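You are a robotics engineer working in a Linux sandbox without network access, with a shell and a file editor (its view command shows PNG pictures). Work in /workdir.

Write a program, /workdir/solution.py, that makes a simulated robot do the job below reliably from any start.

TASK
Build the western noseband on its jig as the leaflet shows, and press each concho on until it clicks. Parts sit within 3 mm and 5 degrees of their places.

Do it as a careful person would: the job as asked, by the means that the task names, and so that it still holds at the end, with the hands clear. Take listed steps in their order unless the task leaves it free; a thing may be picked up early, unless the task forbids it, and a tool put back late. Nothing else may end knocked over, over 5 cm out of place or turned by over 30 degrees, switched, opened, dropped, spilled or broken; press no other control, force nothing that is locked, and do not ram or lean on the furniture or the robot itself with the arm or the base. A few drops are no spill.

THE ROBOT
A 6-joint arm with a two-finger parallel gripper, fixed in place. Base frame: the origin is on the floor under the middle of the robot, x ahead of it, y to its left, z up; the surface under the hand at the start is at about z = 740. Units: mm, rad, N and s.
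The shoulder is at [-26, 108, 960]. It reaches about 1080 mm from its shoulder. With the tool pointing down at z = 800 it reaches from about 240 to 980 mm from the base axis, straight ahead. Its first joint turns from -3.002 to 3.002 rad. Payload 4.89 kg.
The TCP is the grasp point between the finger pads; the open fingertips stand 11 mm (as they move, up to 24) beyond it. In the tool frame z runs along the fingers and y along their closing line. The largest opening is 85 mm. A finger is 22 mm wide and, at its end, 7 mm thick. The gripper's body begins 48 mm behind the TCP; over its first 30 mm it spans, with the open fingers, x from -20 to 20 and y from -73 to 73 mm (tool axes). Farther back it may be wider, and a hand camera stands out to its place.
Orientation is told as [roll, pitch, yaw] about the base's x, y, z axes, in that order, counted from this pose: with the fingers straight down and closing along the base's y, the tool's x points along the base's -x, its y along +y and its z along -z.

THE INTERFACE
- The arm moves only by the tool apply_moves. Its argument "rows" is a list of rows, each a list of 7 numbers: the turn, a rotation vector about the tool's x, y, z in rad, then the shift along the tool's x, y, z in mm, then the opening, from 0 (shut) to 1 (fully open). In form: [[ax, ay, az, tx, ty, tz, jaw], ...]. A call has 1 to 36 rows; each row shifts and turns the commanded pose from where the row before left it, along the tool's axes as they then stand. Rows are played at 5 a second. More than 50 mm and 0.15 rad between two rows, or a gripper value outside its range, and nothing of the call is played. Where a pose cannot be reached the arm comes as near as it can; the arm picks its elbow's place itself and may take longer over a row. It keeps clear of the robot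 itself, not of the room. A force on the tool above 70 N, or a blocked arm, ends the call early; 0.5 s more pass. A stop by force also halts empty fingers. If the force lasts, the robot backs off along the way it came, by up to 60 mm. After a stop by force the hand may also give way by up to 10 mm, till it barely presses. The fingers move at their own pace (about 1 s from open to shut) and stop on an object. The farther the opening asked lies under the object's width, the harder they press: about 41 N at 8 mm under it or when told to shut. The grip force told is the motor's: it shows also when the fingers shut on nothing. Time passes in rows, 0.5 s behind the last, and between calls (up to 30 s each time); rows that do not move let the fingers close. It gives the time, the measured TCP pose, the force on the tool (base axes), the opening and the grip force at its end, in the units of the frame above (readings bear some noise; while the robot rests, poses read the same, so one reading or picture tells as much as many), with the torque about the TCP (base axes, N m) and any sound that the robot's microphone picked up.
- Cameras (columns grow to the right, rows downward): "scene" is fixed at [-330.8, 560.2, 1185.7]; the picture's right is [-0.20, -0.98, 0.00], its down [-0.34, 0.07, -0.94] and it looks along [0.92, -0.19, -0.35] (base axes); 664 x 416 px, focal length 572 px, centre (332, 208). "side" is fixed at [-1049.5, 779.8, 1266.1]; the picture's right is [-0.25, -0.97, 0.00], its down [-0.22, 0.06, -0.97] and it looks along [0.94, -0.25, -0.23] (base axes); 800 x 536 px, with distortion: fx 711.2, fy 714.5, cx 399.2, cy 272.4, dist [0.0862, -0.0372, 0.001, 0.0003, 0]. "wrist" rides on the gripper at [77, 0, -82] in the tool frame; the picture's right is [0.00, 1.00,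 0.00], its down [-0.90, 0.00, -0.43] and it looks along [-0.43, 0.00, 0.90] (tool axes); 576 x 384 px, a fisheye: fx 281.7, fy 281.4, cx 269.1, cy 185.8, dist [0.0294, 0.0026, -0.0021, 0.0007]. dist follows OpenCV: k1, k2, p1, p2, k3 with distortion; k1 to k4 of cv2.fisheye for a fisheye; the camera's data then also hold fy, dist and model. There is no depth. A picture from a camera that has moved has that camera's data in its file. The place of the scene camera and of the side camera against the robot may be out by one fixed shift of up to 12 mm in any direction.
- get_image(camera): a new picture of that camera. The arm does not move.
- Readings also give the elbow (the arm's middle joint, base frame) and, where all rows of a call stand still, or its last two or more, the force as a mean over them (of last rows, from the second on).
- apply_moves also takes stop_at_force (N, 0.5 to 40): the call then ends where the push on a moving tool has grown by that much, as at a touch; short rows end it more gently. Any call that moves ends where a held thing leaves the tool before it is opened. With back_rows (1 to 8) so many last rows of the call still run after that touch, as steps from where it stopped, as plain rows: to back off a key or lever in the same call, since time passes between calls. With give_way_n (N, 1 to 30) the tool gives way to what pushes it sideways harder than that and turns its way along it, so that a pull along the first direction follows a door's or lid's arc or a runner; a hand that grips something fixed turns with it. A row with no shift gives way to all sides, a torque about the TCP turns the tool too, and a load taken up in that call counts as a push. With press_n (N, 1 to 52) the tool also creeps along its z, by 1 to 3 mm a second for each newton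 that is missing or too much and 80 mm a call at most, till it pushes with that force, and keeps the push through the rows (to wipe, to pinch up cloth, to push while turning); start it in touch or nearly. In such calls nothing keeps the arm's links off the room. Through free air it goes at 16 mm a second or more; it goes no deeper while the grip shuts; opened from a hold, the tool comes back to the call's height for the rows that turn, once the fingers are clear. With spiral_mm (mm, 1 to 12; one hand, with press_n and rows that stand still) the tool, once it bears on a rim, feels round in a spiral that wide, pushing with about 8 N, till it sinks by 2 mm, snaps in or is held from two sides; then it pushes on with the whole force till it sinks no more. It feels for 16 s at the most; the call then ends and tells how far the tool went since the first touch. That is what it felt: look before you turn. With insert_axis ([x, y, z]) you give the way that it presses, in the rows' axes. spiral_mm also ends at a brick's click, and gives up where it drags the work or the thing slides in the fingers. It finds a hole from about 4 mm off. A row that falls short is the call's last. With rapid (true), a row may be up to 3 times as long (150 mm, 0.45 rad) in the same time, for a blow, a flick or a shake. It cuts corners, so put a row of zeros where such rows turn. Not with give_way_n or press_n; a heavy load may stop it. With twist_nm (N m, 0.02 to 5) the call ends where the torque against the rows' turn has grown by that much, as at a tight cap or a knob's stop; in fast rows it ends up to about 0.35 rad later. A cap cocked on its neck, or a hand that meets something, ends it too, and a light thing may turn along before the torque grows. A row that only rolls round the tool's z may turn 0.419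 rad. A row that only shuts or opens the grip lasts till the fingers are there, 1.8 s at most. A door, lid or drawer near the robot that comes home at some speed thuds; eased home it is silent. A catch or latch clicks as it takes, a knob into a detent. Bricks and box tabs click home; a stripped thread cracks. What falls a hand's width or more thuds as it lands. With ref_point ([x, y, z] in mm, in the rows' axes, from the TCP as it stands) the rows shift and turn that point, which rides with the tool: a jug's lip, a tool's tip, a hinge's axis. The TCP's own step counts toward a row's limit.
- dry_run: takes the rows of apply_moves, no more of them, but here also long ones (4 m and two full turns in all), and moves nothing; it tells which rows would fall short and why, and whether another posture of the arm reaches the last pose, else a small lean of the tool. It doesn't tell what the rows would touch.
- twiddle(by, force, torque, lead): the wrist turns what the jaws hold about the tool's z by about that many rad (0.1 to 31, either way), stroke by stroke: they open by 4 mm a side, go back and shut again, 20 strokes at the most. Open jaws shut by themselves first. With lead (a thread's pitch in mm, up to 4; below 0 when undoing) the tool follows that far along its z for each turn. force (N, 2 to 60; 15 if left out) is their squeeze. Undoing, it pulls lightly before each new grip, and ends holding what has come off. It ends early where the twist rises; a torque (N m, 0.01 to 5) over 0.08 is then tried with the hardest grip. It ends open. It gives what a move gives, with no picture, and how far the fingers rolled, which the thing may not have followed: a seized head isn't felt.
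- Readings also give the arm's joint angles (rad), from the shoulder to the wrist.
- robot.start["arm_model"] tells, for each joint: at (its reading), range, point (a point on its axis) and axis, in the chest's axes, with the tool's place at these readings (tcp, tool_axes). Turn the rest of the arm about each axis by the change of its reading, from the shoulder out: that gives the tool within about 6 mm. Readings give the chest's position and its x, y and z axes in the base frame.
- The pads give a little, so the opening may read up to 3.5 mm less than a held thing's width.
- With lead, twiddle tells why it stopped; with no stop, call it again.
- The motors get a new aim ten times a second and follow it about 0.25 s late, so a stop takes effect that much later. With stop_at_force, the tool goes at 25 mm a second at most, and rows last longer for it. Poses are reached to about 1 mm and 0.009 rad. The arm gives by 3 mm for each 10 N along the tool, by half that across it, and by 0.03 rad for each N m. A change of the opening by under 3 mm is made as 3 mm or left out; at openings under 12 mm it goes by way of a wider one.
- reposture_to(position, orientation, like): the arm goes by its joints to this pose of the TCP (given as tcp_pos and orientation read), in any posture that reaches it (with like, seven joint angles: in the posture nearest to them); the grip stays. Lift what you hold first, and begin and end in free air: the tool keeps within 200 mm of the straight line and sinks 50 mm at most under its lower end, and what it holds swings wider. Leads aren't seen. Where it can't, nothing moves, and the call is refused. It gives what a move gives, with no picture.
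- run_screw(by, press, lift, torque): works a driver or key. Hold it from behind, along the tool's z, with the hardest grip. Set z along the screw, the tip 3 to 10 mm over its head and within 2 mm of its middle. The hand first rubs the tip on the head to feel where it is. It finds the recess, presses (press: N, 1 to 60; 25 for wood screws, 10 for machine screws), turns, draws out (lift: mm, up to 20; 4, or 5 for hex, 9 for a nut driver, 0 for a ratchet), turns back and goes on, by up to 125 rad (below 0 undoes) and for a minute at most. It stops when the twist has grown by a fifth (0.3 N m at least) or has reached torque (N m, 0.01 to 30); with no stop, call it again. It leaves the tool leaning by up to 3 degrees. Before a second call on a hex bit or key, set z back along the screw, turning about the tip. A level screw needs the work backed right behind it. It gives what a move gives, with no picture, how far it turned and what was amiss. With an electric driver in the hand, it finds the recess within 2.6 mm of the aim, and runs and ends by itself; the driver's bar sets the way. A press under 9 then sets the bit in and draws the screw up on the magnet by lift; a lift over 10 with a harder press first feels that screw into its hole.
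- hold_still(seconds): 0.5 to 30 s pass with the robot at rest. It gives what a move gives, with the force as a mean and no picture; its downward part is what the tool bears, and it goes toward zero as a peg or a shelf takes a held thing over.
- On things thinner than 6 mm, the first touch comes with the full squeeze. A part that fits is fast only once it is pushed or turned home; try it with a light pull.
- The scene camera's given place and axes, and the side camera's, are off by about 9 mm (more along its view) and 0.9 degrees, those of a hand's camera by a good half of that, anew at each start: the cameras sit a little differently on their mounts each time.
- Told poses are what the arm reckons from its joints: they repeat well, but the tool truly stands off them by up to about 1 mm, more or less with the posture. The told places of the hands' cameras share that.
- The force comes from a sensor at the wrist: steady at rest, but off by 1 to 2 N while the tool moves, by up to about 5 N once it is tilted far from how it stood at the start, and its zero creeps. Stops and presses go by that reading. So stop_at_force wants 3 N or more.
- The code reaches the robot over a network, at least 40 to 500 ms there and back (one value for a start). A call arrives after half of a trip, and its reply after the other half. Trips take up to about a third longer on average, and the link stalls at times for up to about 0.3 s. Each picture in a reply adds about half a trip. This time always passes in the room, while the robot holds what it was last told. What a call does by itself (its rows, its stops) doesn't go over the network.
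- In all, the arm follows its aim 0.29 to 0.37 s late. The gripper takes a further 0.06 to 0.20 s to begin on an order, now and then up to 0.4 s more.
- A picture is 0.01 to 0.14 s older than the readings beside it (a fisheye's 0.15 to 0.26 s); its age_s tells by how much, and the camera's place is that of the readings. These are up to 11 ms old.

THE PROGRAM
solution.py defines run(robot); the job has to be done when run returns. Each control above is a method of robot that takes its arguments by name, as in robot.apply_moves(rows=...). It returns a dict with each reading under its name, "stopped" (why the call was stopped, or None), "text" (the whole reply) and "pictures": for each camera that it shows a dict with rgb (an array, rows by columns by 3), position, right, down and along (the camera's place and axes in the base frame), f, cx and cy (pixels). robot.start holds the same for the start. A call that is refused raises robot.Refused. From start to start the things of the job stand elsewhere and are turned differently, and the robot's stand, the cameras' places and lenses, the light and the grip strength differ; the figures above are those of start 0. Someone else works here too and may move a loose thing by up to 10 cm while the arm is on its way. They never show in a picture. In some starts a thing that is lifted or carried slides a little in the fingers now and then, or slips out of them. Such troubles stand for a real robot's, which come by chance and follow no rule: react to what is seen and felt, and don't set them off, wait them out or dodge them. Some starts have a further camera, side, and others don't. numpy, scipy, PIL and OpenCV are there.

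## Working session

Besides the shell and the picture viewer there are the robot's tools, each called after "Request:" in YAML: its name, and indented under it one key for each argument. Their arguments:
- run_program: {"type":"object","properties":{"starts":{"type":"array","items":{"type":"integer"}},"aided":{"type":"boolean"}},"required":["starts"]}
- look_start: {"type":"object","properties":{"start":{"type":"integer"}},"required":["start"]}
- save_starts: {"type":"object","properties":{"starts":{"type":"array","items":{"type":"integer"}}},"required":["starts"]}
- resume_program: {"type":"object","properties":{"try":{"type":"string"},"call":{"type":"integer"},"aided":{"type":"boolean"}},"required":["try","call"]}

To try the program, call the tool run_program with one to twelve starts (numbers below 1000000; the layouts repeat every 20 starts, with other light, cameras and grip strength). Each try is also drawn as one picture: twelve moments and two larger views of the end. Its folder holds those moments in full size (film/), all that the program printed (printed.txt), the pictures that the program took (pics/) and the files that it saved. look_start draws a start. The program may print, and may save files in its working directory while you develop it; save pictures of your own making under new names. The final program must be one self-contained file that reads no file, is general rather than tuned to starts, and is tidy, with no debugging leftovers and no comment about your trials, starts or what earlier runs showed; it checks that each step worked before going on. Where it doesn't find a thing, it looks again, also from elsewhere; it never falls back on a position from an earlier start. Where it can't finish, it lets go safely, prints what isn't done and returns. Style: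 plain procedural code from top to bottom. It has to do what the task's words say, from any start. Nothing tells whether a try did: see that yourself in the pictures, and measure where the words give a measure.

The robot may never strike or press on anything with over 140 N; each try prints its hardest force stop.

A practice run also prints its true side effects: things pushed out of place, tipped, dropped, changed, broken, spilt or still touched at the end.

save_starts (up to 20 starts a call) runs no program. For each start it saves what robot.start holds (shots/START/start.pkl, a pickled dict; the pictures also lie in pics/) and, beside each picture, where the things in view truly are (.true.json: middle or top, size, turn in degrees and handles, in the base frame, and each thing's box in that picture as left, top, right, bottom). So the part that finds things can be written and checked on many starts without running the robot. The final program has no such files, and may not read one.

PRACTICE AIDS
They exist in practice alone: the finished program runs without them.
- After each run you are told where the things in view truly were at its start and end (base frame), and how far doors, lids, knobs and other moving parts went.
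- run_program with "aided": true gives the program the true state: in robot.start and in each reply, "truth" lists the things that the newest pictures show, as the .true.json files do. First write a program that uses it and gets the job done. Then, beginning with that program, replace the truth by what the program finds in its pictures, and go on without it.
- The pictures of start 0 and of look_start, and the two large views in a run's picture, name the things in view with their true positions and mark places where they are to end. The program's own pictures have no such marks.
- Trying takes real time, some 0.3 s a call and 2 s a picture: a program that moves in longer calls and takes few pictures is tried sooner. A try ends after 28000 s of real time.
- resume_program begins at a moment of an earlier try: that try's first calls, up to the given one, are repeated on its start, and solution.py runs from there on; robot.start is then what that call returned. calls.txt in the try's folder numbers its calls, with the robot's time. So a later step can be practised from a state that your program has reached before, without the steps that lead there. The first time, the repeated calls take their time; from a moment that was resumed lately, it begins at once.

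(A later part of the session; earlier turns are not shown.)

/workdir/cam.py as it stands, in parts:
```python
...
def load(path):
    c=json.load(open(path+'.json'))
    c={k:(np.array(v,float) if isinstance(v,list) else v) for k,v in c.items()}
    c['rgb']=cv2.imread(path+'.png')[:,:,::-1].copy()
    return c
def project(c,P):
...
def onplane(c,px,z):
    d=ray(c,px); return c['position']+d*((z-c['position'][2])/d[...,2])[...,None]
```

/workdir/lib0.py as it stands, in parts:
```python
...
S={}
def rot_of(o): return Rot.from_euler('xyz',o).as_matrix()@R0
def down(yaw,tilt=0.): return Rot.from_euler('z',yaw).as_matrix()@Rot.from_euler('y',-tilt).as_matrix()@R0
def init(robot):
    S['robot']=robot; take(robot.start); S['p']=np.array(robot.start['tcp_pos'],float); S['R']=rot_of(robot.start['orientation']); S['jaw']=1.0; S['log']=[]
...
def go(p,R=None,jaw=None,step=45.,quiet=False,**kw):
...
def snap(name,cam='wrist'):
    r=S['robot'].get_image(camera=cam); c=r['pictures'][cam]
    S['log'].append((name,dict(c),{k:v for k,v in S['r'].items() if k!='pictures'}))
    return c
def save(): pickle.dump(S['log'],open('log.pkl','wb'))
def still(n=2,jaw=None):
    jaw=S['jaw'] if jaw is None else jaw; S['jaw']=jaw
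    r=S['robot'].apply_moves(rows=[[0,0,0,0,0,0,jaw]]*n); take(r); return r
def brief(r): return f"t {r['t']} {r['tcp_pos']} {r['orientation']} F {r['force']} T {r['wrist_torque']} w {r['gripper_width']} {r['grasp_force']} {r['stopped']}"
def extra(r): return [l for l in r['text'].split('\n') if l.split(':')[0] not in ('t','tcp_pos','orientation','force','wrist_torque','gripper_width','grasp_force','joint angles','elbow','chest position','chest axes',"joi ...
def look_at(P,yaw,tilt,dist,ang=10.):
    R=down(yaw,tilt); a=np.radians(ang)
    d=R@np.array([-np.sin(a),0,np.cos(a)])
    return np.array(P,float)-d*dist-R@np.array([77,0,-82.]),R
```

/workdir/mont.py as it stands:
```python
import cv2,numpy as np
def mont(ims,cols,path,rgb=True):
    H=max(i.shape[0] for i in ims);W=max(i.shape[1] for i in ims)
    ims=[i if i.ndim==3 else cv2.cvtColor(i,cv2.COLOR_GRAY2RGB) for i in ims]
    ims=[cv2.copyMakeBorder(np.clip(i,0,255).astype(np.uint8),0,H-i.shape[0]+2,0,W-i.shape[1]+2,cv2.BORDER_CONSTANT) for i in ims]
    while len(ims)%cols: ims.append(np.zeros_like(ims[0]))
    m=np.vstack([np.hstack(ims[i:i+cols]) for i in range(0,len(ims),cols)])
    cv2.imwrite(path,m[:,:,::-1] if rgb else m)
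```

```bash
cd /workdir; ls runs; head -c 7500 runs/003_start0/printed.txt | cut -c1-170
```

```text
002_start0
003_start0
go [630.1 325.5 929.1] -> [630.0, 325.5, 929.2] [0.0, 0.005, 0.367] err [-0.06  0.02  0.06] F [-0.2, 0.0, 0.0] w 85.1 0.0 None []
[]
    t 4.0 [629.8, 325.7, 929.4] [-0.002, 0.004, 0.368] F [-0.2, 0.0, 0.2] T [0.0, -0.03, 0.01] w 85.1 0.1 None
go [656.6 335.7 822.9] -> [656.2, 335.6, 822.9] [-0.002, 0.005, 0.368] err [-0.44 -0.08  0.01] F [0.0, 0.1, 0.2] w 85.1 0.1 None []
[]
    t 7.6 [656.2, 335.5, 822.9] [-0.002, 0.004, 0.368] F [0.0, -0.2, 0.3] T [0.03, 0.01, 0.01] w 85.1 0.2 None
go [692.9 349.6 828. ] -> [692.7, 349.6, 828.0] [-0.002, 0.005, 0.368] err [-0.19  0.01  0.  ] F [0.0, -0.1, -0.1] w 85.1 0.1 None []
[]
    t 10.8 [692.8, 349.8, 828.0] [-0.002, 0.004, 0.368] F [-0.2, -0.2, 0.0] T [0.03, -0.02, 0.0] w 85.1 0.0 None
go [601.9 314.7 817.3] -> [601.4, 315.1, 817.4] [0.0, 0.0, 0.368] err [-0.45  0.45  0.14] F [0.4, -0.2, 0.1] w 85.1 0.1 None []
[]
    t 14.3 [601.3, 315.3, 817.3] [-0.002, 0.003, 0.368] F [0.2, -0.5, -0.1] T [0.08, 0.04, 0.01] w 85.1 0.0 None
go [636.5 356.9 822.9] -> [636.6, 357.0, 822.8] [0.003, 0.002, 1.157] err [ 0.07  0.12 -0.09] F [0.0, -0.3, 0.2] w 85.1 0.0 None []
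[]
    t 18.2 [636.6, 356.8, 822.7] [0.003, 0.002, 1.155] F [0.1, -0.4, 0.5] T [0.04, 0.01, 0.0] w 85.1 0.0 None
go [607.3 357.6 822.9] -> [607.2, 357.8, 822.3] [0.002, 0.002, 1.939] err [-0.12  0.16 -0.59] F [0.5, -0.1, 0.0] w 85.1 0.1 None []
[]
    t 22.0 [607.2, 357.7, 822.2] [0.003, 0.0, 1.939] F [0.4, 0.0, 0.1] T [0.01, 0.04, 0.0] w 85.1 0.1 None
go [617.5 331.1 929.1] -> [617.1, 331.4, 928.9] [0.002, 0.0, 1.939] err [-0.42  0.34 -0.24] F [0.0, 0.0, 0.0] w 85.1 0.0 None []
[]
    t 25.3 [617.1, 331.4, 928.8] [0.003, 0.0, 1.939] F [-0.1, -0.1, 0.0] T [0.01, 0.01, 0.0] w 85.1 0.1 None
go [586.1 337.5 822.9] -> [586.0, 337.1, 822.7] [0.002, 0.0, 2.723] err [-0.12 -0.43 -0.19] F [0.0, -0.2, 0.2] w 85.1 0.0 None []
[]
    t 29.2 [585.9, 337.3, 822.6] [0.002, 0.0, 2.723] F [0.1, -0.1, 0.0] T [0.02, 0.03, 0.0] w 85.1 0.0 None
go [583.5 314.7 822.9] -> [582.9, 314.5, 822.4] [0.0, 0.0, -2.95] err [-0.62 -0.22 -0.49] F [0.3, -0.1, 0.2] w 85.1 0.0 None []
[]
    t 32.8 [582.9, 314.4, 822.4] [0.0, 0.0, -2.95] F [0.1, 0.1, 0.0] T [0.0, 0.04, 0.01] w 85.1 0.0 None
go [620.  324.7 848.5] -> [619.8, 324.4, 848.8] [-0.002, -0.349, 1.937] err [-0.16 -0.3   0.26] F [0.1, -0.5, 0.8] w 85.1 0.1 None []
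[]
    t 37.6 [619.6, 324.4, 848.8] [-0.002, -0.349, 1.937] F [0.3, -0.4, 0.8] T [0.03, 0.06, 0.0] w 85.1 0.1 None
go [599.8 377.2 826. ] -> [599.5, 377.0, 825.2] [-0.002, 0.347, 1.934] err [-0.31 -0.2  -0.76] F [-0.2, 0.0, -0.4] w 85.1 0.2 None []
[]
    t 41.4 [599.6, 376.9, 825.2] [-0.002, 0.347, 1.934] F [0.1, 0.1, -0.7] T [-0.06, -0.01, 0.01] w 85.1 0.1 None
go [623.7 323.  848.5] -> [624.1, 323.0, 848.5] [0.0, -0.35, 0.368] err [ 0.4  -0.04 -0.04] F [0.9, 0.5, -0.7] w 85.1 0.0 None []
[]
    t 46.6 [624.1, 323.1, 848.4] [0.0, -0.35, 0.368] F [0.9, 0.3, -0.4] T [-0.01, 0.11, -0.05] w 85.1 0.0 None
go [676.2 343.2 826. ] -> [675.3, 343.0, 825.3] [0.0, 0.346, 0.37] err [-0.9  -0.19 -0.66] F [-0.9, -0.4, 0.9] w 85.1 0.0 None []
[]
    t 50.3 [675.5, 342.9, 825.5] [0.0, 0.346, 0.37] F [-0.7, -0.6, 1.3] T [0.06, -0.13, 0.02] w 85.1 0.1 None
go [655.9 306.5 822.9] -> [655.6, 306.0, 823.1] [0.0, 0.0, -0.42] err [-0.28 -0.47  0.21] F [0.4, 0.2, 0.0] w 85.1 0.1 None []
[]
    t 54.3 [655.6, 306.0, 823.0] [0.0, 0.0, -0.419] F [0.4, 0.1, 0.0] T [-0.02, 0.07, 0.0] w 85.1 0.0 None
go [634.7 286.4 822.9] -> [634.0, 286.0, 822.6] [0.002, 0.0, -1.204] err [-0.68 -0.36 -0.29] F [0.3, 0.1, 0.0] w 85.1 0.0 None []
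[]
    t 58.1 [633.9, 286.1, 822.7] [0.002, 0.0, -1.202] F [0.3, 0.2, 0.1] T [-0.03, 0.05, 0.0] w 85.1 0.0 None
go [624.5 312.9 929.1] -> [624.0, 312.8, 928.8] [0.002, 0.0, -1.202] err [-0.48 -0.14 -0.34] F [0.2, -0.1, -0.2] w 85.1 0.0 None []
[]
    t 61.5 [624.2, 312.8, 928.8] [0.002, 0.0, -1.202] F [0.2, -0.3, 0.0] T [0.05, 0.04, 0.0] w 85.1 0.0 None
go [622.  319.3 848.5] -> [621.7, 319.4, 848.2] [-0.002, -0.349, -1.202] err [-0.34  0.1  -0.34] F [0.1, -0.3, -0.5] w 85.1 0.1 None []
[]
    t 64.9 [621.6, 319.3, 848.1] [-0.002, -0.349, -1.202] F [0.3, -0.4, -0.3] T [0.03, 0.04, 0.0] w 85.1 0.1 None
go [656.6 335.7 822.9] -> [656.5, 335.6, 822.3] [0.0, 0.002, 0.368] err [-0.14 -0.08 -0.59] F [0.2, -0.6, 0.2] w 85.1 0.1 None []
[]
    t 70.2 [656.8, 335.4, 822.3] [-0.002, 0.002, 0.368] F [0.3, -0.2, 0.1] T [0.04, 0.07, 0.0] w 85.1 0.0 None
small steps
go [656.8 335.7 822.9] -> [656.8, 335.4, 822.3] [-0.002, 0.002, 0.368] err [-0.04 -0.28 -0.59] F [0.0, -0.3, 0.2] w 85.1 0.0 None []
go [657.  335.7 822.9] -> [656.8, 335.4, 822.3] [-0.002, 0.002, 0.368] err [-0.24 -0.28 -0.59] F [0.0, -0.5, 0.1] w 85.1 0.1 None []
go [657.2 335.7 822.9] -> [656.8, 335.4, 822.3] [-0.002, 0.002, 0.368] err [-0.44 -0.28 -0.59] F [0.0, -0.2, 0.2] w 85.1 0.0 None []
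go [657.4 335.7 822.9] -> [656.8, 335.4, 822.3] [-0.002, 0.002, 0.368] err [-0.64 -0.28 -0.59] F [0.1, -0.1, 0.3] w 85.1 0.1 None []
go [657.6 335.7 822.9] -> [657.7, 335.2, 822.4] [-0.002, 0.002, 0.368] err [ 0.06 -0.48 -0.49] F [-0.2, -0.3, 0.3] w 85.1 0.0 None []
go [657.8 335.7 822.9] -> [657.7, 335.2, 822.4] [-0.002, 0.002, 0.368] err [-0.14 -0.48 -0.49] F [-0.2, -0.5, 0.1] w 85.1 0.0 None []
go [658.  335.7 822.9] -> [657.7, 335.2, 822.4] [-0.002, 0.002, 0.368] err [-0.34 -0.48 -0.49] F [0.2, -0.5, 0.0] w 85.1 0.1 None []
go [658.2 335.7 822.9] -> [657.7, 335.2, 822.4] [-0.002, 0.002, 0.368] err [-0.54 -0.48 -0.49] F [0.1, -0.5, 0.1] w 85.1 0.1 None []
go [658.4 335.7 822.9] -> [658.3, 334.9, 822.5] [-0.002, 0.002, 0.368] err [-0.14 -0.78 -0.39] F [0.3, -0.3, 0.1] w 85.1 0.1 None []
go [658.6 335.7 822.9] -> [658.3, 334.9, 822.5] [-0.002, 0.002, 0.368] err [-0.34 -0.78 -0.39] F [0.2, -0.4, -0.1] w 85.1 0.1 None []
go [658.8 335.7 822.9] -> [658.3, 334.9, 822.5] [-0.002, 0.002, 0.368] err [-0.54 -0.78 -0.39] F [0.1, -0.4, 0.0] w 85.1 0.0 None []
go [659.  335.7 822.9] -> [658.3, 334.9, 822.5] [-0.002, 0.002, 0.368] err [-0.74 -0.78 -0.39] F [0.3, -0.4, 0.0] w 85.1 0.2 None []
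go [658.8 335.7 822.7] -> [658.3, 334.9, 822.5] [-0.002, 0.002, 0.368] err [-0.54 -0.78 -0.19] F [-0.1, -0.5, 0.0] w 85.1 0.0 None []
go [658.6 335.7 822.5] -> [658.3, 334.9, 822.5] [-0.002, 0.002, 0.368] err [-0.34 -0.78  0.01] F [0.2, -0.4, -0.1] w 85.1 0.1 None []
go [658.4 335.7 822.3] -> [658.3, 334.9, 822.5] [-0.002, 0.002, 0.368] err [-0.14 -0.78  0.21] F [0.4, -0.3, -0.1] w 85.1 0.1 None []
go [658.2 335.7 822.1] -> [658.5, 335.1, 821.5] [-0.002, 0.002, 0.368] err [ 0.26 -0.58 -0.59] F [0.1, -0.3, -0.2] w 85.1 0.1 None []
go [658.  335.7 821.9] -> [657.5, 335.3, 821.3] [-0.002, 0.002, 0.368] err [-0.54 -0.38 -0.59] F [0.2, -0.1, 0.0] w 85.1 0.1 None []
go [657.8 335.7 821.7] -> [657.5, 335.2, 821.3] [-0.002, 0.002, 0.368] err [-0.34 -0.48 -0.39] F [0.2, -0.1, 0.0] w 85.1 0.0 None []
touch
go [540. 400. 800.] -> [539.8, 399.5, 799.6] [-0.005, 0.0, 0.787] err [-0.2 -0.5 -0.4] F [0.5, -0.2, 0.2] w 85.1 0.1 None []
go [540. 400. 775.] -> [540.1, 400.0, 775.3] [-0.003, 0.0, 0.787] err [0.1 0.  0.3] F [0.4, -0.2, 0.5] w 85.1 0.0 None []
t 96.2 [540.0, 400.0, 775.2] [-0.003, 0.0, 0.787] F [0.4, 0.0, 0.4] T [0.01, 0.08, 0.0] w 85.1 0.0 None
go [540. 400. 745.] -> [539.9, 400.0, 766.4] [-0.007, 0.0, 0.787] err [-0.1  0.  21.4] F [-0.4, 0.7, 1.3] w 85.1 0.2 stopped in row 7: the force on the tool changed by as
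85 t 98.5 [539.9, 400.0, 766.4] [-0.007, 0.0, 0.787] F [-0.4, 0.7
```

```bash
cd /workdir && grep -E "^(85|74|60|42|25|12|5|0) t" -A1 runs/003_start0/printed.txt | cut -c1-130; python3 -c "
import pickle;from mont import *
L=pickle.load(open('runs/003_start0/log.pkl','rb'))
T=[c['rgb'][::-1,::-1] for n,c,r in L if n=='touch']
C=[c['rgb'][::-1,::-1] for n,c,r in L if n=='cal']
mont([T[0],T[3],T[6],C[1],C[5],C[6]],3,'v/a.png')
"
```

```text
85 t 98.5 [539.9, 400.0, 766.4] [-0.007, 0.0, 0.787] F [-0.4, 0.7, 1.3] T [-0.05, 0.0, -0.01] w 85.1 0.2 stopped in row 7: the for
    t 100.0 [539.9, 399.9, 766.5] [-0.005, 0.0, 0.787] F [-0.6, 0.9, 0.9] T [-0.06, -0.02, 0.0] w 85.1 0.0 None ['mean force: [-0.
--
74 t 108.9 [539.9, 399.8, 754.7] [0.005, -0.002, 0.787] F [-0.3, 0.2, 1.5] T [-0.04, -0.02, -0.01] w 74.4 0.0 stopped in row 13: t
    t 110.4 [539.9, 399.8, 754.8] [0.007, -0.002, 0.787] F [-0.3, 0.3, 1.2] T [-0.01, -0.01, 0.0] w 74.4 0.1 None ['mean force: [-
--
60 t 118.7 [539.8, 400.0, 758.7] [0.002, 0.006, 0.787] F [0.1, 0.0, 1.1] T [0.0, 0.04, 0.02] w 60.5 0.0 stopped in row 10: the for
    t 120.3 [539.8, 400.0, 758.7] [0.003, 0.006, 0.787] F [0.2, 0.1, 0.7] T [0.0, 0.03, 0.01] w 60.5 0.1 None ['mean force: [0.21,
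--
42 t 128.3 [540.9, 399.9, 762.0] [0.0, -0.007, 0.787] F [0.2, -0.1, 0.6] T [0.02, -0.02, 0.03] w 42.4 0.6 stopped in row 9: the fo
    t 129.8 [540.9, 399.9, 762.0] [0.0, -0.007, 0.787] F [0.0, -0.2, 0.4] T [0.02, -0.01, 0.01] w 42.4 0.0 None ['mean force: [0.1
--
25 t 137.8 [539.2, 400.2, 763.8] [-0.003, 0.0, 0.778] F [0.3, -0.2, 0.4] T [0.03, 0.04, 0.0] w 25.3 0.1 stopped in row 8: the forc
    t 139.3 [539.2, 400.2, 763.8] [-0.003, 0.0, 0.778] F [0.1, -0.2, 0.3] T [0.01, 0.02, 0.0] w 25.3 0.1 None ['mean force: [0.11,
--
12 t 147.1 [540.1, 399.9, 763.9] [0.004, 0.005, 0.787] F [-0.1, -0.2, 0.6] T [0.06, -0.04, 0.0] w 12.5 0.1 stopped in row 8: the f
    t 148.6 [540.1, 399.9, 763.9] [0.004, 0.005, 0.787] F [0.3, -0.5, 0.3] T [0.1, 0.03, 0.0] w 12.5 0.0 None ['mean force: [0.09,
--
5 t 156.4 [540.0, 400.3, 764.0] [-0.003, 0.0, 0.787] F [0.2, -0.1, 0.5] T [0.03, 0.01, 0.02] w 4.8 0.0 stopped in row 8: the force
    t 158.0 [540.0, 400.2, 764.0] [-0.003, 0.0, 0.787] F [0.0, -0.3, 0.3] T [0.03, 0.02, 0.01] w 4.8 0.1 None ['mean force: [0.03,
--
0 t 166.0 [540.3, 400.0, 763.8] [-0.003, 0.0, 0.787] F [0.3, -0.1, 0.6] T [0.01, 0.02, -0.01] w 0.0 32.5 stopped in row 8: the for
    t 167.5 [540.2, 400.0, 763.8] [-0.003, 0.0, 0.787] F [0.1, 0.0, 0.5] T [0.01, 0.03, -0.01] w 0.0 33.5 None ['mean force: [0.08
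```

View /workdir/v/a.png

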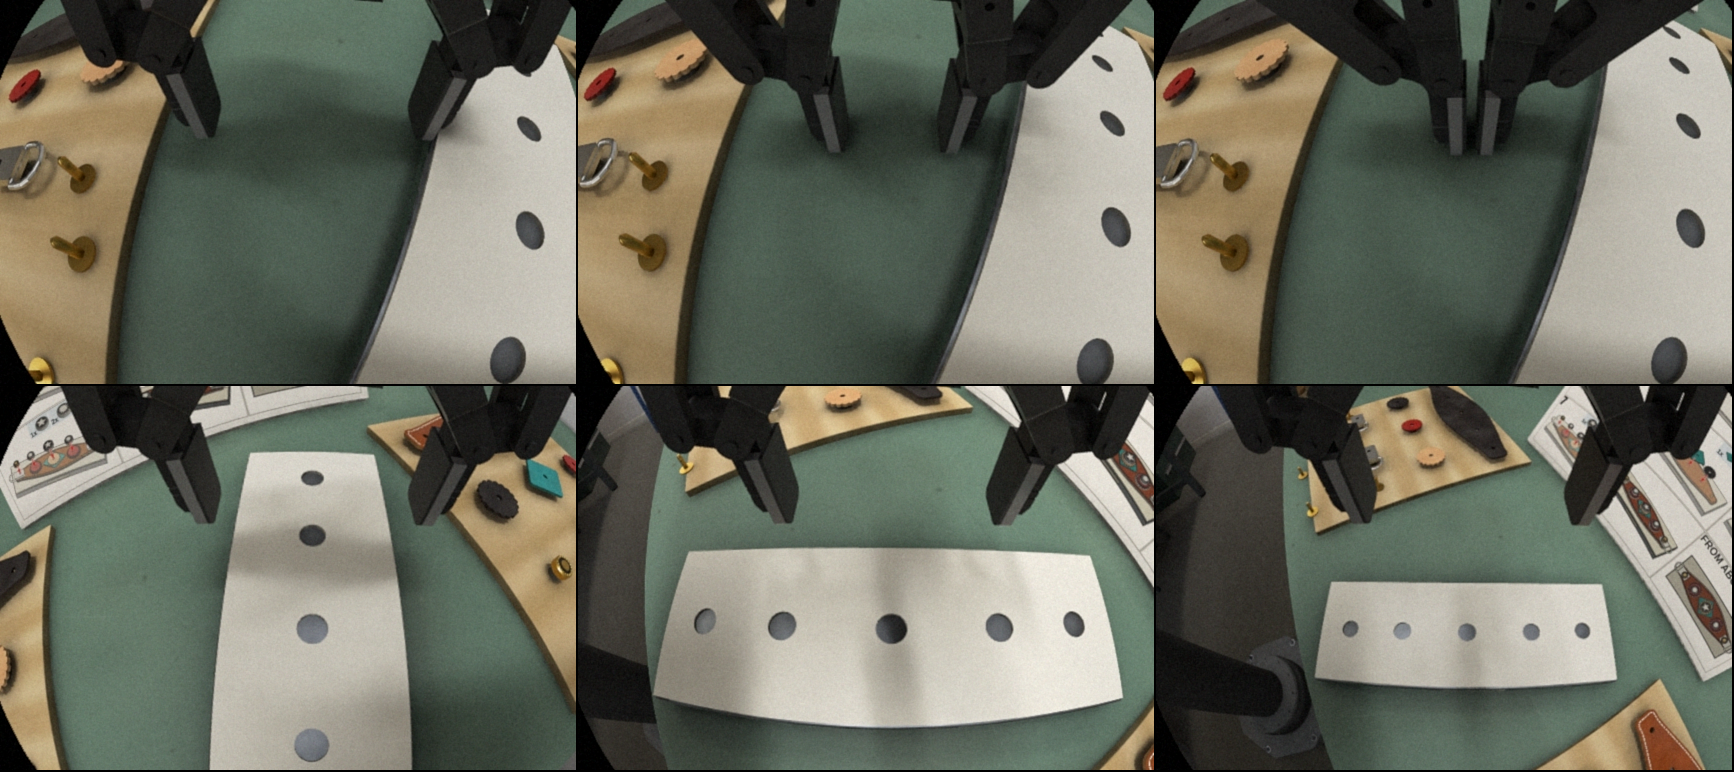

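```bash
cd /workdir && cat > cal1.py <<'E'
import pickle,numpy as np,cv2,sys
from cam import *
from lib0 import rot_of,Rot
from scipy.optimize import least_squares
from scipy.ndimage import map_coordinates as mc
L=pickle.load(open('runs/003_start0/log.pkl','rb'))
C=[(c,r) for n,c,r in L if n=='cal']
# told mount
Ms=[];ts=[]
for c,r in C:
    R=rot_of(r['orientation']); Rc=np.stack([c['right'],c['down'],c['along']],1)
    Ms.append(R.T@Rc); ts.append(R.T@(c['position']-r['tcp_pos']))
M=Rot.from_matrix(np.array(Ms)).mean(); print(M.as_matrix().round(4),np.mean(ts,0),np.std(ts,0))
print('rot scatter',np.std([ (M.inv()*Rot.from_matrix(m)).as_rotvec() for m in Ms],0))
t0=np.mean(ts,0); M=M.as_matrix()
def fix(c,x):
    Rc=Rot.from_matrix(np.stack([c['right'],c['down'],c['along']],1)).as_matrix()
    R=Rc@M.T
    d=dict(c); d['position']=c['position']+R@x[:3]; Rn=Rc@Rot.from_rotvec(x[3:6]).as_matrix()
    d['right'],d['down'],d['along']=Rn.T; return d
def disc(c,P,r0=8.5,span=5):
    g=c['rgb'].astype(np.float32).mean(2)
    P=np.array(P,float)
    for it in range(4):
        a=np.linspace(0,2*np.pi,48,endpoint=False); n=np.stack([np.cos(a),np.sin(a),0*a],1)
        s=np.arange(-span,span+.01,.1)+r0
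        px=project(c,P+n[:,None]*s[None,:,None])
        if px.min()<1 or px[...,0].max()>574 or px[...,1].max()>382: return None
        v=mc(g,[px[...,1],px[...,0]],order=3)
        gr=np.gradient(cv2.GaussianBlur(v,(0,0),sigmaX=3,sigmaY=.01),axis=1)
        k=gr.argmax(1); w=np.clip(gr-0.5*gr.max(1,keepdims=True),0,None)*(abs(np.arange(len(s))[None]-k[:,None])<15)
        if gr.max(1).min()<=0: return None
        rr=(w*s).sum(1)/w.sum(1)
        f=least_squares(lambda q:np.hypot(rr*n[:,0]-q[0],rr*n[:,1]-q[1])-q[2],[0,0,r0],loss='soft_l1',f_scale=.2)
        P[:2]+=f.x[:2]; span=max(2.5,span*.7)
    return P,f.x[2],np.std(f.fun)
y=np.radians(21); u=np.array([np.cos(y),np.sin(y),0])
x=np.zeros(6); Ps=np.array([[621,322,755]+u*s for s in (-112,-62,0,62,112)],float)
for rnd in range(3):
    obs=[]
    for i,(c,r) in enumerate(C):
        d=fix(c,x)
        for j,P in enumerate(Ps):
            o=disc(d,P,span=8 if rnd==0 else 3)
            if o and o[2]<0.4 and 7<o[1]<10: obs.append((i,j,project(d,o[0]),o[1],o[2]))
    def res(q):
        D=[fix(c,q[:6]) for c,r in C]; P=q[6:].reshape(-1,3)
        return np.concatenate([(project(D[i],P[j])-px)*np.linalg.norm(P[j]-D[i]['position'])/282 for i,j,px,_,_ in obs])
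    f=least_squares(res,np.r_[x,Ps.ravel()],loss='soft_l1',f_scale=.3,x_scale=np.r_[1,1,1,.01,.01,.01,np.ones(15)]); x=f.x[:6]; Ps=f.x[6:].reshape(-1,3)
    print(len(obs),x.round(4),np.std(f.fun),'r',np.mean([o[3] for o in obs]))
print(Ps.round(2),np.linalg.norm(np.diff(Ps,axis=0),axis=1))
print('sd',np.sqrt(np.diag(np.linalg.inv(f.jac.T@f.jac)))[:9]*np.std(f.fun))
for i in range(len(C)):
    d=fix(C[i][0],x)
    print(i,[(j,tuple((onplane(d,px,Ps[j,2])-Ps[j])[:2].round(2).tolist())) for ii,j,px,_,_ in obs if ii==i])
pickle.dump((x,M,t0,Ps),open('cal0.pkl','wb'))
E
python3 cal1.py
```

```text
[[ 2.000e-04 -9.027e-01 -4.302e-01]
 [ 1.000e+00 -0.000e+00  6.000e-04]
 [-5.000e-04 -4.302e-01  9.027e-01]] [ 77.13067825  -0.29005114 -81.86334966] [0.61153778 0.59649613 0.15594351]
rot scatter [0.00079408 0.00105769 0.00059866]
65 [ 3.7763e+00  3.6765e+00  1.5255e+00 -5.6000e-03  1.0000e-03 -5.9000e-03] 0.09246372605500855 r 8.572816033136926
72 [ 3.7828e+00  3.6757e+00  1.4708e+00 -5.6000e-03  1.0000e-03 -5.8000e-03] 0.09396476747169602 r 8.264448077398514
72 [ 3.7828e+00  3.6756e+00  1.4708e+00 -5.6000e-03  1.0000e-03 -5.8000e-03] 0.0939710278108629 r 8.265629114772935
[[515.84 281.63 760.16]
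 [564.48 300.17 760.18]
 [620.5  321.48 760.  ]
 [676.6  342.79 759.92]
 [725.19 361.23 759.88]] [52.05086342 59.9344946  60.01741466 51.96773297]
sd [0.05670935 0.05194004 0.11835899 0.00026685 0.00029843 0.00055695
 0.07677896 0.07174967 0.09775147]
0 [(2, (-0.05, -0.01)), (3, (-0.15, 0.03)), (4, (0.03, -0.03))]
1 [(1, (-0.03, 0.19)), (2, (0.08, 0.2)), (3, (0.05, 0.22)), (4, (0.15, 0.24))]
2 [(2, (0.06, -0.12)), (3, (0.02, -0.15)), (4, (-0.0, -0.12))]
3 [(0, (-0.08, 0.05)), (1, (-0.11, -0.02)), (2, (-0.04, -0.08)), (3, (0.01, -0.11)), (4, (0.23, -0.07))]
4 [(1, (-0.14, 0.11)), (2, (-0.09, 0.08)), (3, (-0.05, 0.07))]
5 [(0, (-0.03, 0.02)), (1, (-0.0, -0.04)), (2, (-0.02, -0.07)), (3, (-0.02, -0.04)), (4, (-0.12, -0.05))]
6 [(0, (-0.01, 0.02)), (1, (-0.07, 0.11)), (2, (0.07, 0.1)), (3, (0.08, 0.15)), (4, (-0.02, 0.1))]
7 [(1, (-0.16, -0.03)), (2, (-0.1, 0.0)), (3, (-0.09, 0.04))]
8 [(0, (-0.1, 0.04)), (1, (0.09, 0.04)), (2, (0.04, 0.01)), (3, (0.05, 0.11))]
9 [(0, (0.03, -0.04)), (1, (0.12, -0.07)), (2, (0.12, -0.01)), (3, (0.09, 0.07)), (4, (0.08, 0.15))]
10 [(0, (-0.04, -0.13)), (1, (0.03, -0.1)), (3, (0.07, -0.06)), (4, (-0.08, -0.05))]
11 [(1, (0.02, -0.01)), (2, (-0.01, -0.05)), (3, (-0.07, -0.08)), (4, (-0.12, -0.12))]
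12 [(1, (0.02, -0.15)), (3, (-0.03, -0.14)), (4, (0.05, -0.09))]
13 [(1, (0.14, 0.02)), (2, (0.08, -0.05)), (3, (0.09, -0.02))]
14 [(0, (-0.1, -0.15)), (1, (-0.15, -0.16)), (2, (-0.24, -0.16)), (3, (-0.07, -0.14)), (4, (0.02, -0.02))]
15 [(0, (0.09, 0.12)), (1, (0.01, -0.02)), (2, (-0.05, -0.01)), (3, (0.04, -0.03)), (4, (-0.12, 0.04))]
16 [(0, (0.25, 0.15)), (1, (0.22, 0.16)), (2, (0.18, 0.08)), (3, (0.1, 0.09)), (4, (0.11, 0.22))]
17 [(2, (-0.09, 0.07)), (3, (-0.22, -0.03)), (4, (-0.15, -0.09))]
```

```bash
cd /workdir && cat lib0.py > solution.py; cat >> solution.py <<'E'
def run(robot):
    init(robot)
    parts={'post':(443,462,755),'dee':(408,503,762),'nat':(487,534,760),'red':(422,599,760),'blk':(357,664,760),'bstrap':(483,660,761),'jig':(621,322,760),'dia':(850,148,760),'tstrap':(908,212,761),'brass':(723,153,760),'silver':(796,88,760),'star':(705,60,760)}
    for n,P in parts.items():
        y0=np.radians(45)
        views=[(0,0,125,0),(0,0,150,40),(-90,0,150,40)]
        if 'strap' in n: views=[(0,0,170,10),(-90,0,200,10),(-90,0,170,40)]
        if n in('post','brass','silver','star','dee','jig'): views.append((0,30,130,40))
        for yaw,tilt,dist,ang in views:
            p,R=look_at(P,y0+np.radians(yaw),np.radians(tilt),dist,ang)
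            go([*S['p'][:2],max(S['p'][2],p[2],810)],quiet=True)
            r=go([p[0],p[1],max(p[2],810)],R,quiet=True)
            if extra(r): print(n,extra(r))
            r=go(p,R,quiet=True); r=still(2); snap(n)
    go([600,400,850],down(0.8),quiet=True)
    T=[]
    for d,n in (([.15,0,0],25),([-.15,0,0],25),([0,.15,0],25),([0,0,-.15],20)):
        for k in range(n):
            r=go(S['p']+d,quiet=True); T.append((S['p'],S['R'],r['tcp_pos'],r['orientation'],r['joint angles']))
    pickle.dump(T,open('steps.pkl','wb'))
    r=go([1000,500,850],quiet=True); print(brief(r),extra(r))
    print(robot.dry_run(rows=[[0,0,0,-100,0,0,1]]))
    print(robot.dry_run(rows=[[0,0,0,100,0,0,1]]))
    save()
E
```

```text
(no output)
```

Request:
run_program:
  starts: [0]

```text
start 0: the program ran to its end; ended at 394 s after 309 calls; force stops 0; side effects: noseband leaflet is still touched; picture: runs/004_start0/film.png
truly, at the start (base frame, mm): noseband jig middle [621.0, 322.0, 750.0], turned 21.0 degrees; rivet post middle [294.0, 460.0, 750.0], turned -148.0 degrees; rivet post middle [443.0, 462.0, 759.0], turned 118.0 degrees; rivet post middle [284.0, 610.0, 759.0], turned 47.0 degrees; rivet post middle [375.0, 397.0, 759.0], turned 37.0 degrees; rivet post middle [426.0, 426.0, 759.0], turned -33.0 degrees; black backing strap middle [483.0, 660.0, 760.0], turned -45.0 degrees; tan stitched strap middle [908.0, 212.0, 760.0], turned -42.0 degrees; turquoise diamond middle [850.0, 148.0, 759.0], turned -42.0 degrees; black rosette middle [357.0, 664.0, 759.0], turned -45.0 degrees; black rosette middle [778.0, 214.0, 759.0], turned -42.0 degrees; red rosette middle [422.0, 599.0, 759.0], turned -45.0 degrees; red rosette middle [923.0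, 83.0, 759.0], turned -42.0 degrees; natural rosette middle [487.0, 534.0, 759.0], turned -45.0 degrees; dee clip middle [330.0, 580.0, 761.0], turned -45.0 degrees; dee clip middle [408.0, 503.0, 761.0], turned -45.0 degrees
truly, at the end (base frame, mm): noseband jig middle [589.0, 383.0, 750.0], turned 39.0 degrees; rivet post middle [294.0, 460.0, 750.0], turned -148.0 degrees; rivet post middle [443.0, 463.0, 759.0], turned 118.0 degrees; rivet post middle [284.0, 610.0, 759.0], turned 47.0 degrees; rivet post middle [375.0, 397.0, 759.0], turned 37.0 degrees; rivet post middle [426.0, 426.0, 759.0], turned -33.0 degrees; black backing strap middle [483.0, 660.0, 760.0], turned -45.0 degrees; tan stitched strap middle [910.0, 215.0, 760.0], turned -43.0 degrees; turquoise diamond middle [851.0, 152.0, 759.0], turned -43.0 degrees; black rosette middle [357.0, 664.0, 759.0], turned -45.0 degrees; black rosette middle [779.0, 219.0, 759.0], turned -43.0 degrees; red rosette middle [422.0, 599.0, 759.0], turned -45.0 degrees; red rosette middle [922.0, 85.0, 759.0], turned -43.0 degrees; natural rosette middle [487.0, 534.0, 759.0], turned -45.0 degrees; dee clip middle [330.0, 580.0, 761.0], turned -45.0 degrees; dee clip middle [408.0, 503.0, 761.0], turned -44.0 degrees
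t 393.5 [853.4, 463.3, 840.0] [0.0, -0.007, 0.799] F [-2.1, -1.7, 2.8] T [0.2, 0.05, 0.07] w 85.1 0.4 None ['out of reach, approached as far as the arm can: row 7 (row 7: joint 3 at its end (1 is at the shoulder); short by 28.0 mm and 0.0 rad)']
{'stopped': None, 'text': 'would fall short: row 1 (row 1: joint 3 at its end (1 is at the shoulder); short by 99.0 mm and 0.0 rad; no clear posture reaches the last pose from here)', 'would fall short': 'row 1 (row 1: joint 3 at its end (1 is at the shoulder); short by 99.0 mm and 0.0 rad; no clear posture reaches the last pose from here)', 'pictures': {}}
{'stopped': None, 'text': 'every row is in reach', 'every row is in reach': '', 'pictures': {}}
```

```bash
cd /workdir && python3 -c "
import pickle;from mont import *
L=pickle.load(open('runs/004_start0/log.pkl','rb'))
print([(i,n,r['t'],r['force']) for i,(n,c,r) in enumerate(L) if abs(np.array(r['force'])).max()>2])
mont([cv2.resize(c['rgb'][::-1,::-1],None,fx=.42,fy=.42,interpolation=cv2.INTER_AREA) for n,c,r in L],7,'v/a.png')
T=pickle.load(open('runs/004_start0/steps.pkl','rb'))
last=None
for p,R,tp,o,j in T:
    if j!=last: print(p.round(2),tp,o,(np.array(j)/np.radians(.1)).round(1))
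    last=j
"
```

```text
[(23, 'jig', 159.4, [1.6, 0.4, 4.8]), (33, 'brass', 226.9, [0.6, 0.6, 6.0]), (37, 'silver', 253.0, [-0.1, 0.2, 6.7]), (41, 'star', 278.9, [0.8, -0.1, 5.6])]
[600.15 400.   850.  ] [600.1, 400.3, 838.4] [-0.004, -0.007, 0.798] [ 251.   343.8    0.   916.7 1266.2  901.3 -206.3]
[600.45 400.   850.  ] [600.9, 400.4, 838.5] [-0.004, -0.007, 0.798] [ 249.8  344.9    0.   916.2 1266.2  901.3 -206.3]
[600.6 400.  850. ] [600.9, 400.4, 838.5] [-0.004, -0.007, 0.798] [ 249.8  343.8    0.   916.2 1266.2  901.3 -206.3]
[601.05 400.   850.  ] [601.6, 400.0, 838.5] [-0.004, -0.007, 0.798] [ 249.8  344.9    0.   915.  1265.1  901.3 -206.8]
[601.8 400.  850. ] [602.3, 399.9, 838.6] [-0.004, -0.007, 0.798] [ 249.8  346.1    0.   913.9 1263.9  901.3 -206.8]
[601.95 400.   850.  ] [602.3, 400.0, 838.6] [-0.004, -0.007, 0.798] [ 249.8  346.1    0.   913.9 1265.1  901.3 -206.8]
[602.85 400.   850.  ] [603.3, 399.8, 838.8] [-0.004, -0.007, 0.798] [ 249.2  346.1    0.   912.7 1263.9  901.3 -208. ]
[603.75 400.   850.  ] [604.2, 400.3, 838.6] [-0.004, -0.007, 0.798] [ 249.2  347.8    0.   911.  1262.8  901.3 -206.8]
[603.6 400.  850. ] [604.2, 400.1, 838.8] [-0.004, -0.007, 0.798] [ 249.2  347.2    0.   911.  1262.8  901.3 -206.8]
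[603.3 400.  850. ] [603.4, 400.4, 838.8] [-0.004, -0.009, 0.798] [ 249.8  347.2    0.   912.1 1263.9  901.3 -206.8]
[603.15 400.   850.  ] [603.6, 400.3, 838.6] [-0.004, -0.007, 0.798] [ 249.2  347.2    0.   912.1 1263.9  901.3 -206.8]
[602.55 400.   850.  ] [602.7, 400.5, 838.8] [-0.004, -0.009, 0.798] [ 249.8  346.1    0.   912.7 1263.9  901.3 -206.8]
[601.8 400.  850. ] [601.9, 400.6, 838.3] [-0.004, -0.007, 0.798] [ 249.8  346.1    0.   913.9 1265.1  901.3 -206.3]
[600.75 400.   850.  ] [600.9, 400.8, 838.5] [-0.004, -0.007, 0.798] [ 251.   344.9    0.   915.  1265.1  901.3 -206.3]
[600.  401.2 850. ] [600.1, 401.8, 838.7] [-0.004, -0.007, 0.798] [ 252.1  344.9    0.   915.  1265.1  901.3 -205.1]
[600.   401.35 850.  ] [600.4, 401.4, 838.6] [-0.004, -0.007, 0.798] [ 251.   344.9    0.   915.  1265.1  901.3 -205.1]
[600.   401.95 850.  ] [600.5, 402.3, 838.7] [-0.004, -0.007, 0.798] [ 252.1  346.1    0.   913.9 1263.9  901.3 -204. ]
[600.  402.1 850. ] [600.5, 402.0, 838.7] [-0.004, -0.007, 0.798] [ 252.1  344.9    0.   913.9 1265.1  901.3 -205.1]
[600.  402.7 850. ] [600.7, 403.2, 838.6] [-0.004, -0.007, 0.798] [ 253.2  346.1    0.   912.7 1263.9  901.3 -204. ]
[600.   403.75 850.  ] [601.1, 403.9, 838.6] [-0.004, -0.007, 0.798] [ 253.2  347.2    0.   911.  1262.8  901.3 -202.8]
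[600.   403.75 849.85] [601.1, 403.9, 838.6] [-0.004, -0.007, 0.798] [ 253.2  347.2    0.   912.1 1262.8  901.3 -202.8]
[600.   403.75 849.55] [601.1, 403.9, 838.6] [-0.004, -0.007, 0.798] [ 253.2  347.2    0.   912.1 1263.9  901.3 -202.8]
[600.   403.75 848.95] [601.0, 404.0, 837.5] [-0.004, -0.007, 0.798] [ 253.2  347.8    0.   912.1 1265.1  901.3 -202.8]
[600.   403.75 847.45] [601.0, 404.1, 836.6] [-0.004, -0.007, 0.798] [ 253.2  348.9    0.   912.1 1266.2  901.3 -202.8]
```

View /workdir/v/a.png

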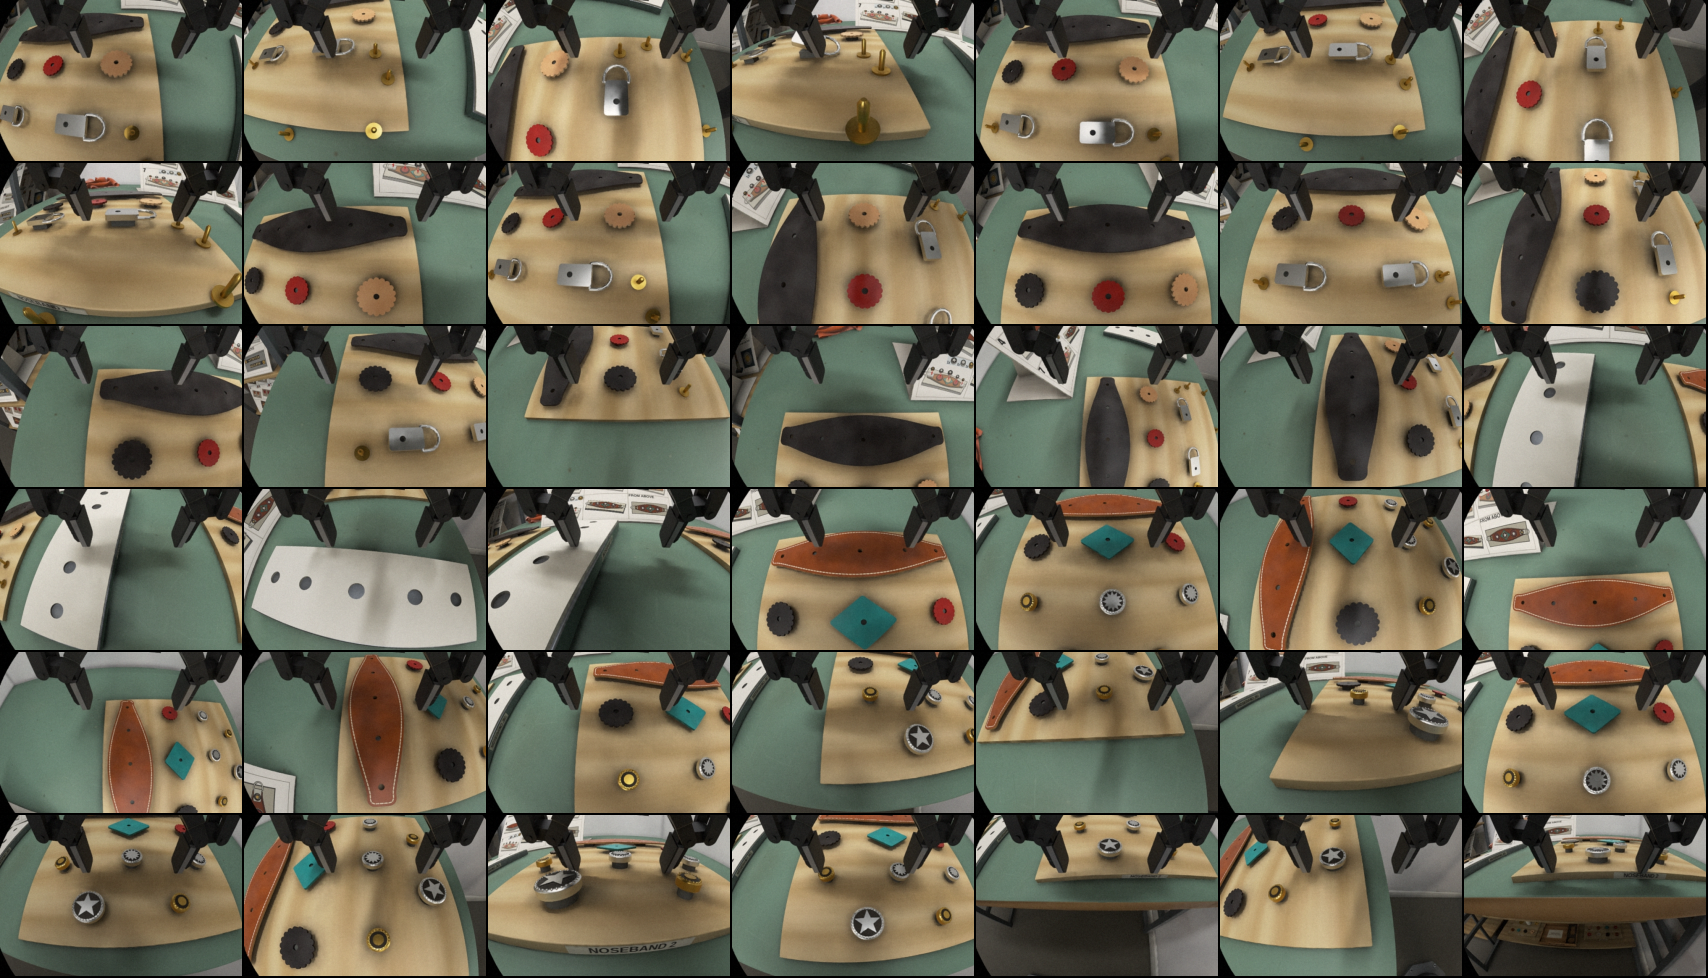

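```bash
cd /workdir && cat > dev.py <<'E'
import pickle,numpy as np,cv2
from cam import *
from mont import mont
from scipy.spatial.transform import Rotation as Rot
x0,M0,t0,Ps0=pickle.load(open('/workdir/cal0.pkl','rb'))
def fix0(c,x=x0):
    Rc=Rot.from_matrix(np.stack([c['right'],c['down'],c['along']],1)).as_matrix()
    R=Rc@M0.T
    d=dict(c); d['position']=c['position']+R@x[:3]; Rn=Rc@Rot.from_rotvec(x[3:6]).as_matrix()
    d['right'],d['down'],d['along']=Rn.T; return d
def ortho(c,P,yaw,w,h,res,ax=None,grid=0):
    u=np.array([np.cos(yaw),np.sin(yaw),0]); v=np.array([-np.sin(yaw),np.cos(yaw),0])
    if ax is not None: u,v=ax
    a=np.arange(-w/2,w/2+1e-6,res); b=np.arange(h/2,-h/2-1e-6,-res)
    px=project(c,np.array(P,float)+a[None,:,None]*u+b[:,None,None]*v).astype(np.float32)
    im=cv2.remap(c['rgb'],px[...,0],px[...,1],cv2.INTER_CUBIC)
    if grid:
        for g in np.arange(-200,201,grid):
            for gg in np.arange(-200,201,grid):
                i,j=int(round((g+w/2)/res)),int(round((h/2-gg)/res))
                if 0<=i<im.shape[1] and 0<=j<im.shape[0]: im[max(j-1,0):j+1,max(i-1,0):i+1]=(255,0,255) if g==0 or gg==0 else (0,255,255)
    return im
E
python3 -c "
from dev import *
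L=pickle.load(open('runs/004_start0/log.pkl','rb'))
ims=[]
for i in (0,1,2,18):
    c=fix0(L[i][1]); im=c['rgb'].copy()
    for (cx,cy,y),col in (((621,322,21),(255,0,0)),((589,383,39),(0,0,255))):
        y=np.radians(y);u=np.array([np.cos(y),np.sin(y),0]);v=np.array([-u[1],u[0],0])
        for s in np.linspace(-145,145,40):
            for t in (-52,52):
                p=project(c,[cx,cy,760]+u*s+v*t); cv2.circle(im,(int(p[0]),int(p[1])),2,col,-1)
    ims.append(cv2.resize(im[::-1,::-1],None,fx=.7,fy=.7))
    print(L[i][2]['t'])
mont(ims,4,'v/a.png')
y=np.radians(-45)
F=[fix0(c) for n,c,r in L]
ims=[ortho(F[4],(408,503,761),y,70,70,.2,grid=5),ortho(F[6],(408,503,761),y,70,70,.2,grid=5),ortho(F[8],(487,534,760),y,70,70,.2,grid=5),ortho(F[24],(851,152,760),np.radians(-43),70,70,.2,grid=5)]
u=np.array([.707,-.707,0]);z=np.array([0,0,1.])
ims+=[ortho(F[3],(375,397,759),y,35,35,.1,ax=(u,z),grid=5),ortho(F[3],(426,426,759),y,35,35,.1,ax=(u,z),grid=5),ortho(F[7],(408,503,759),y,70,70,.2,ax=(u,z),grid=5),cv2.resize(L[37][1]['rgb'][::-1,::-1][90:240,70:220],(350,350),interpolation=cv2.INTER_CUBIC)]
mont(ims,4,'v/b.png')
"
```

```text
5.7
11.2
18.5
126.2
```

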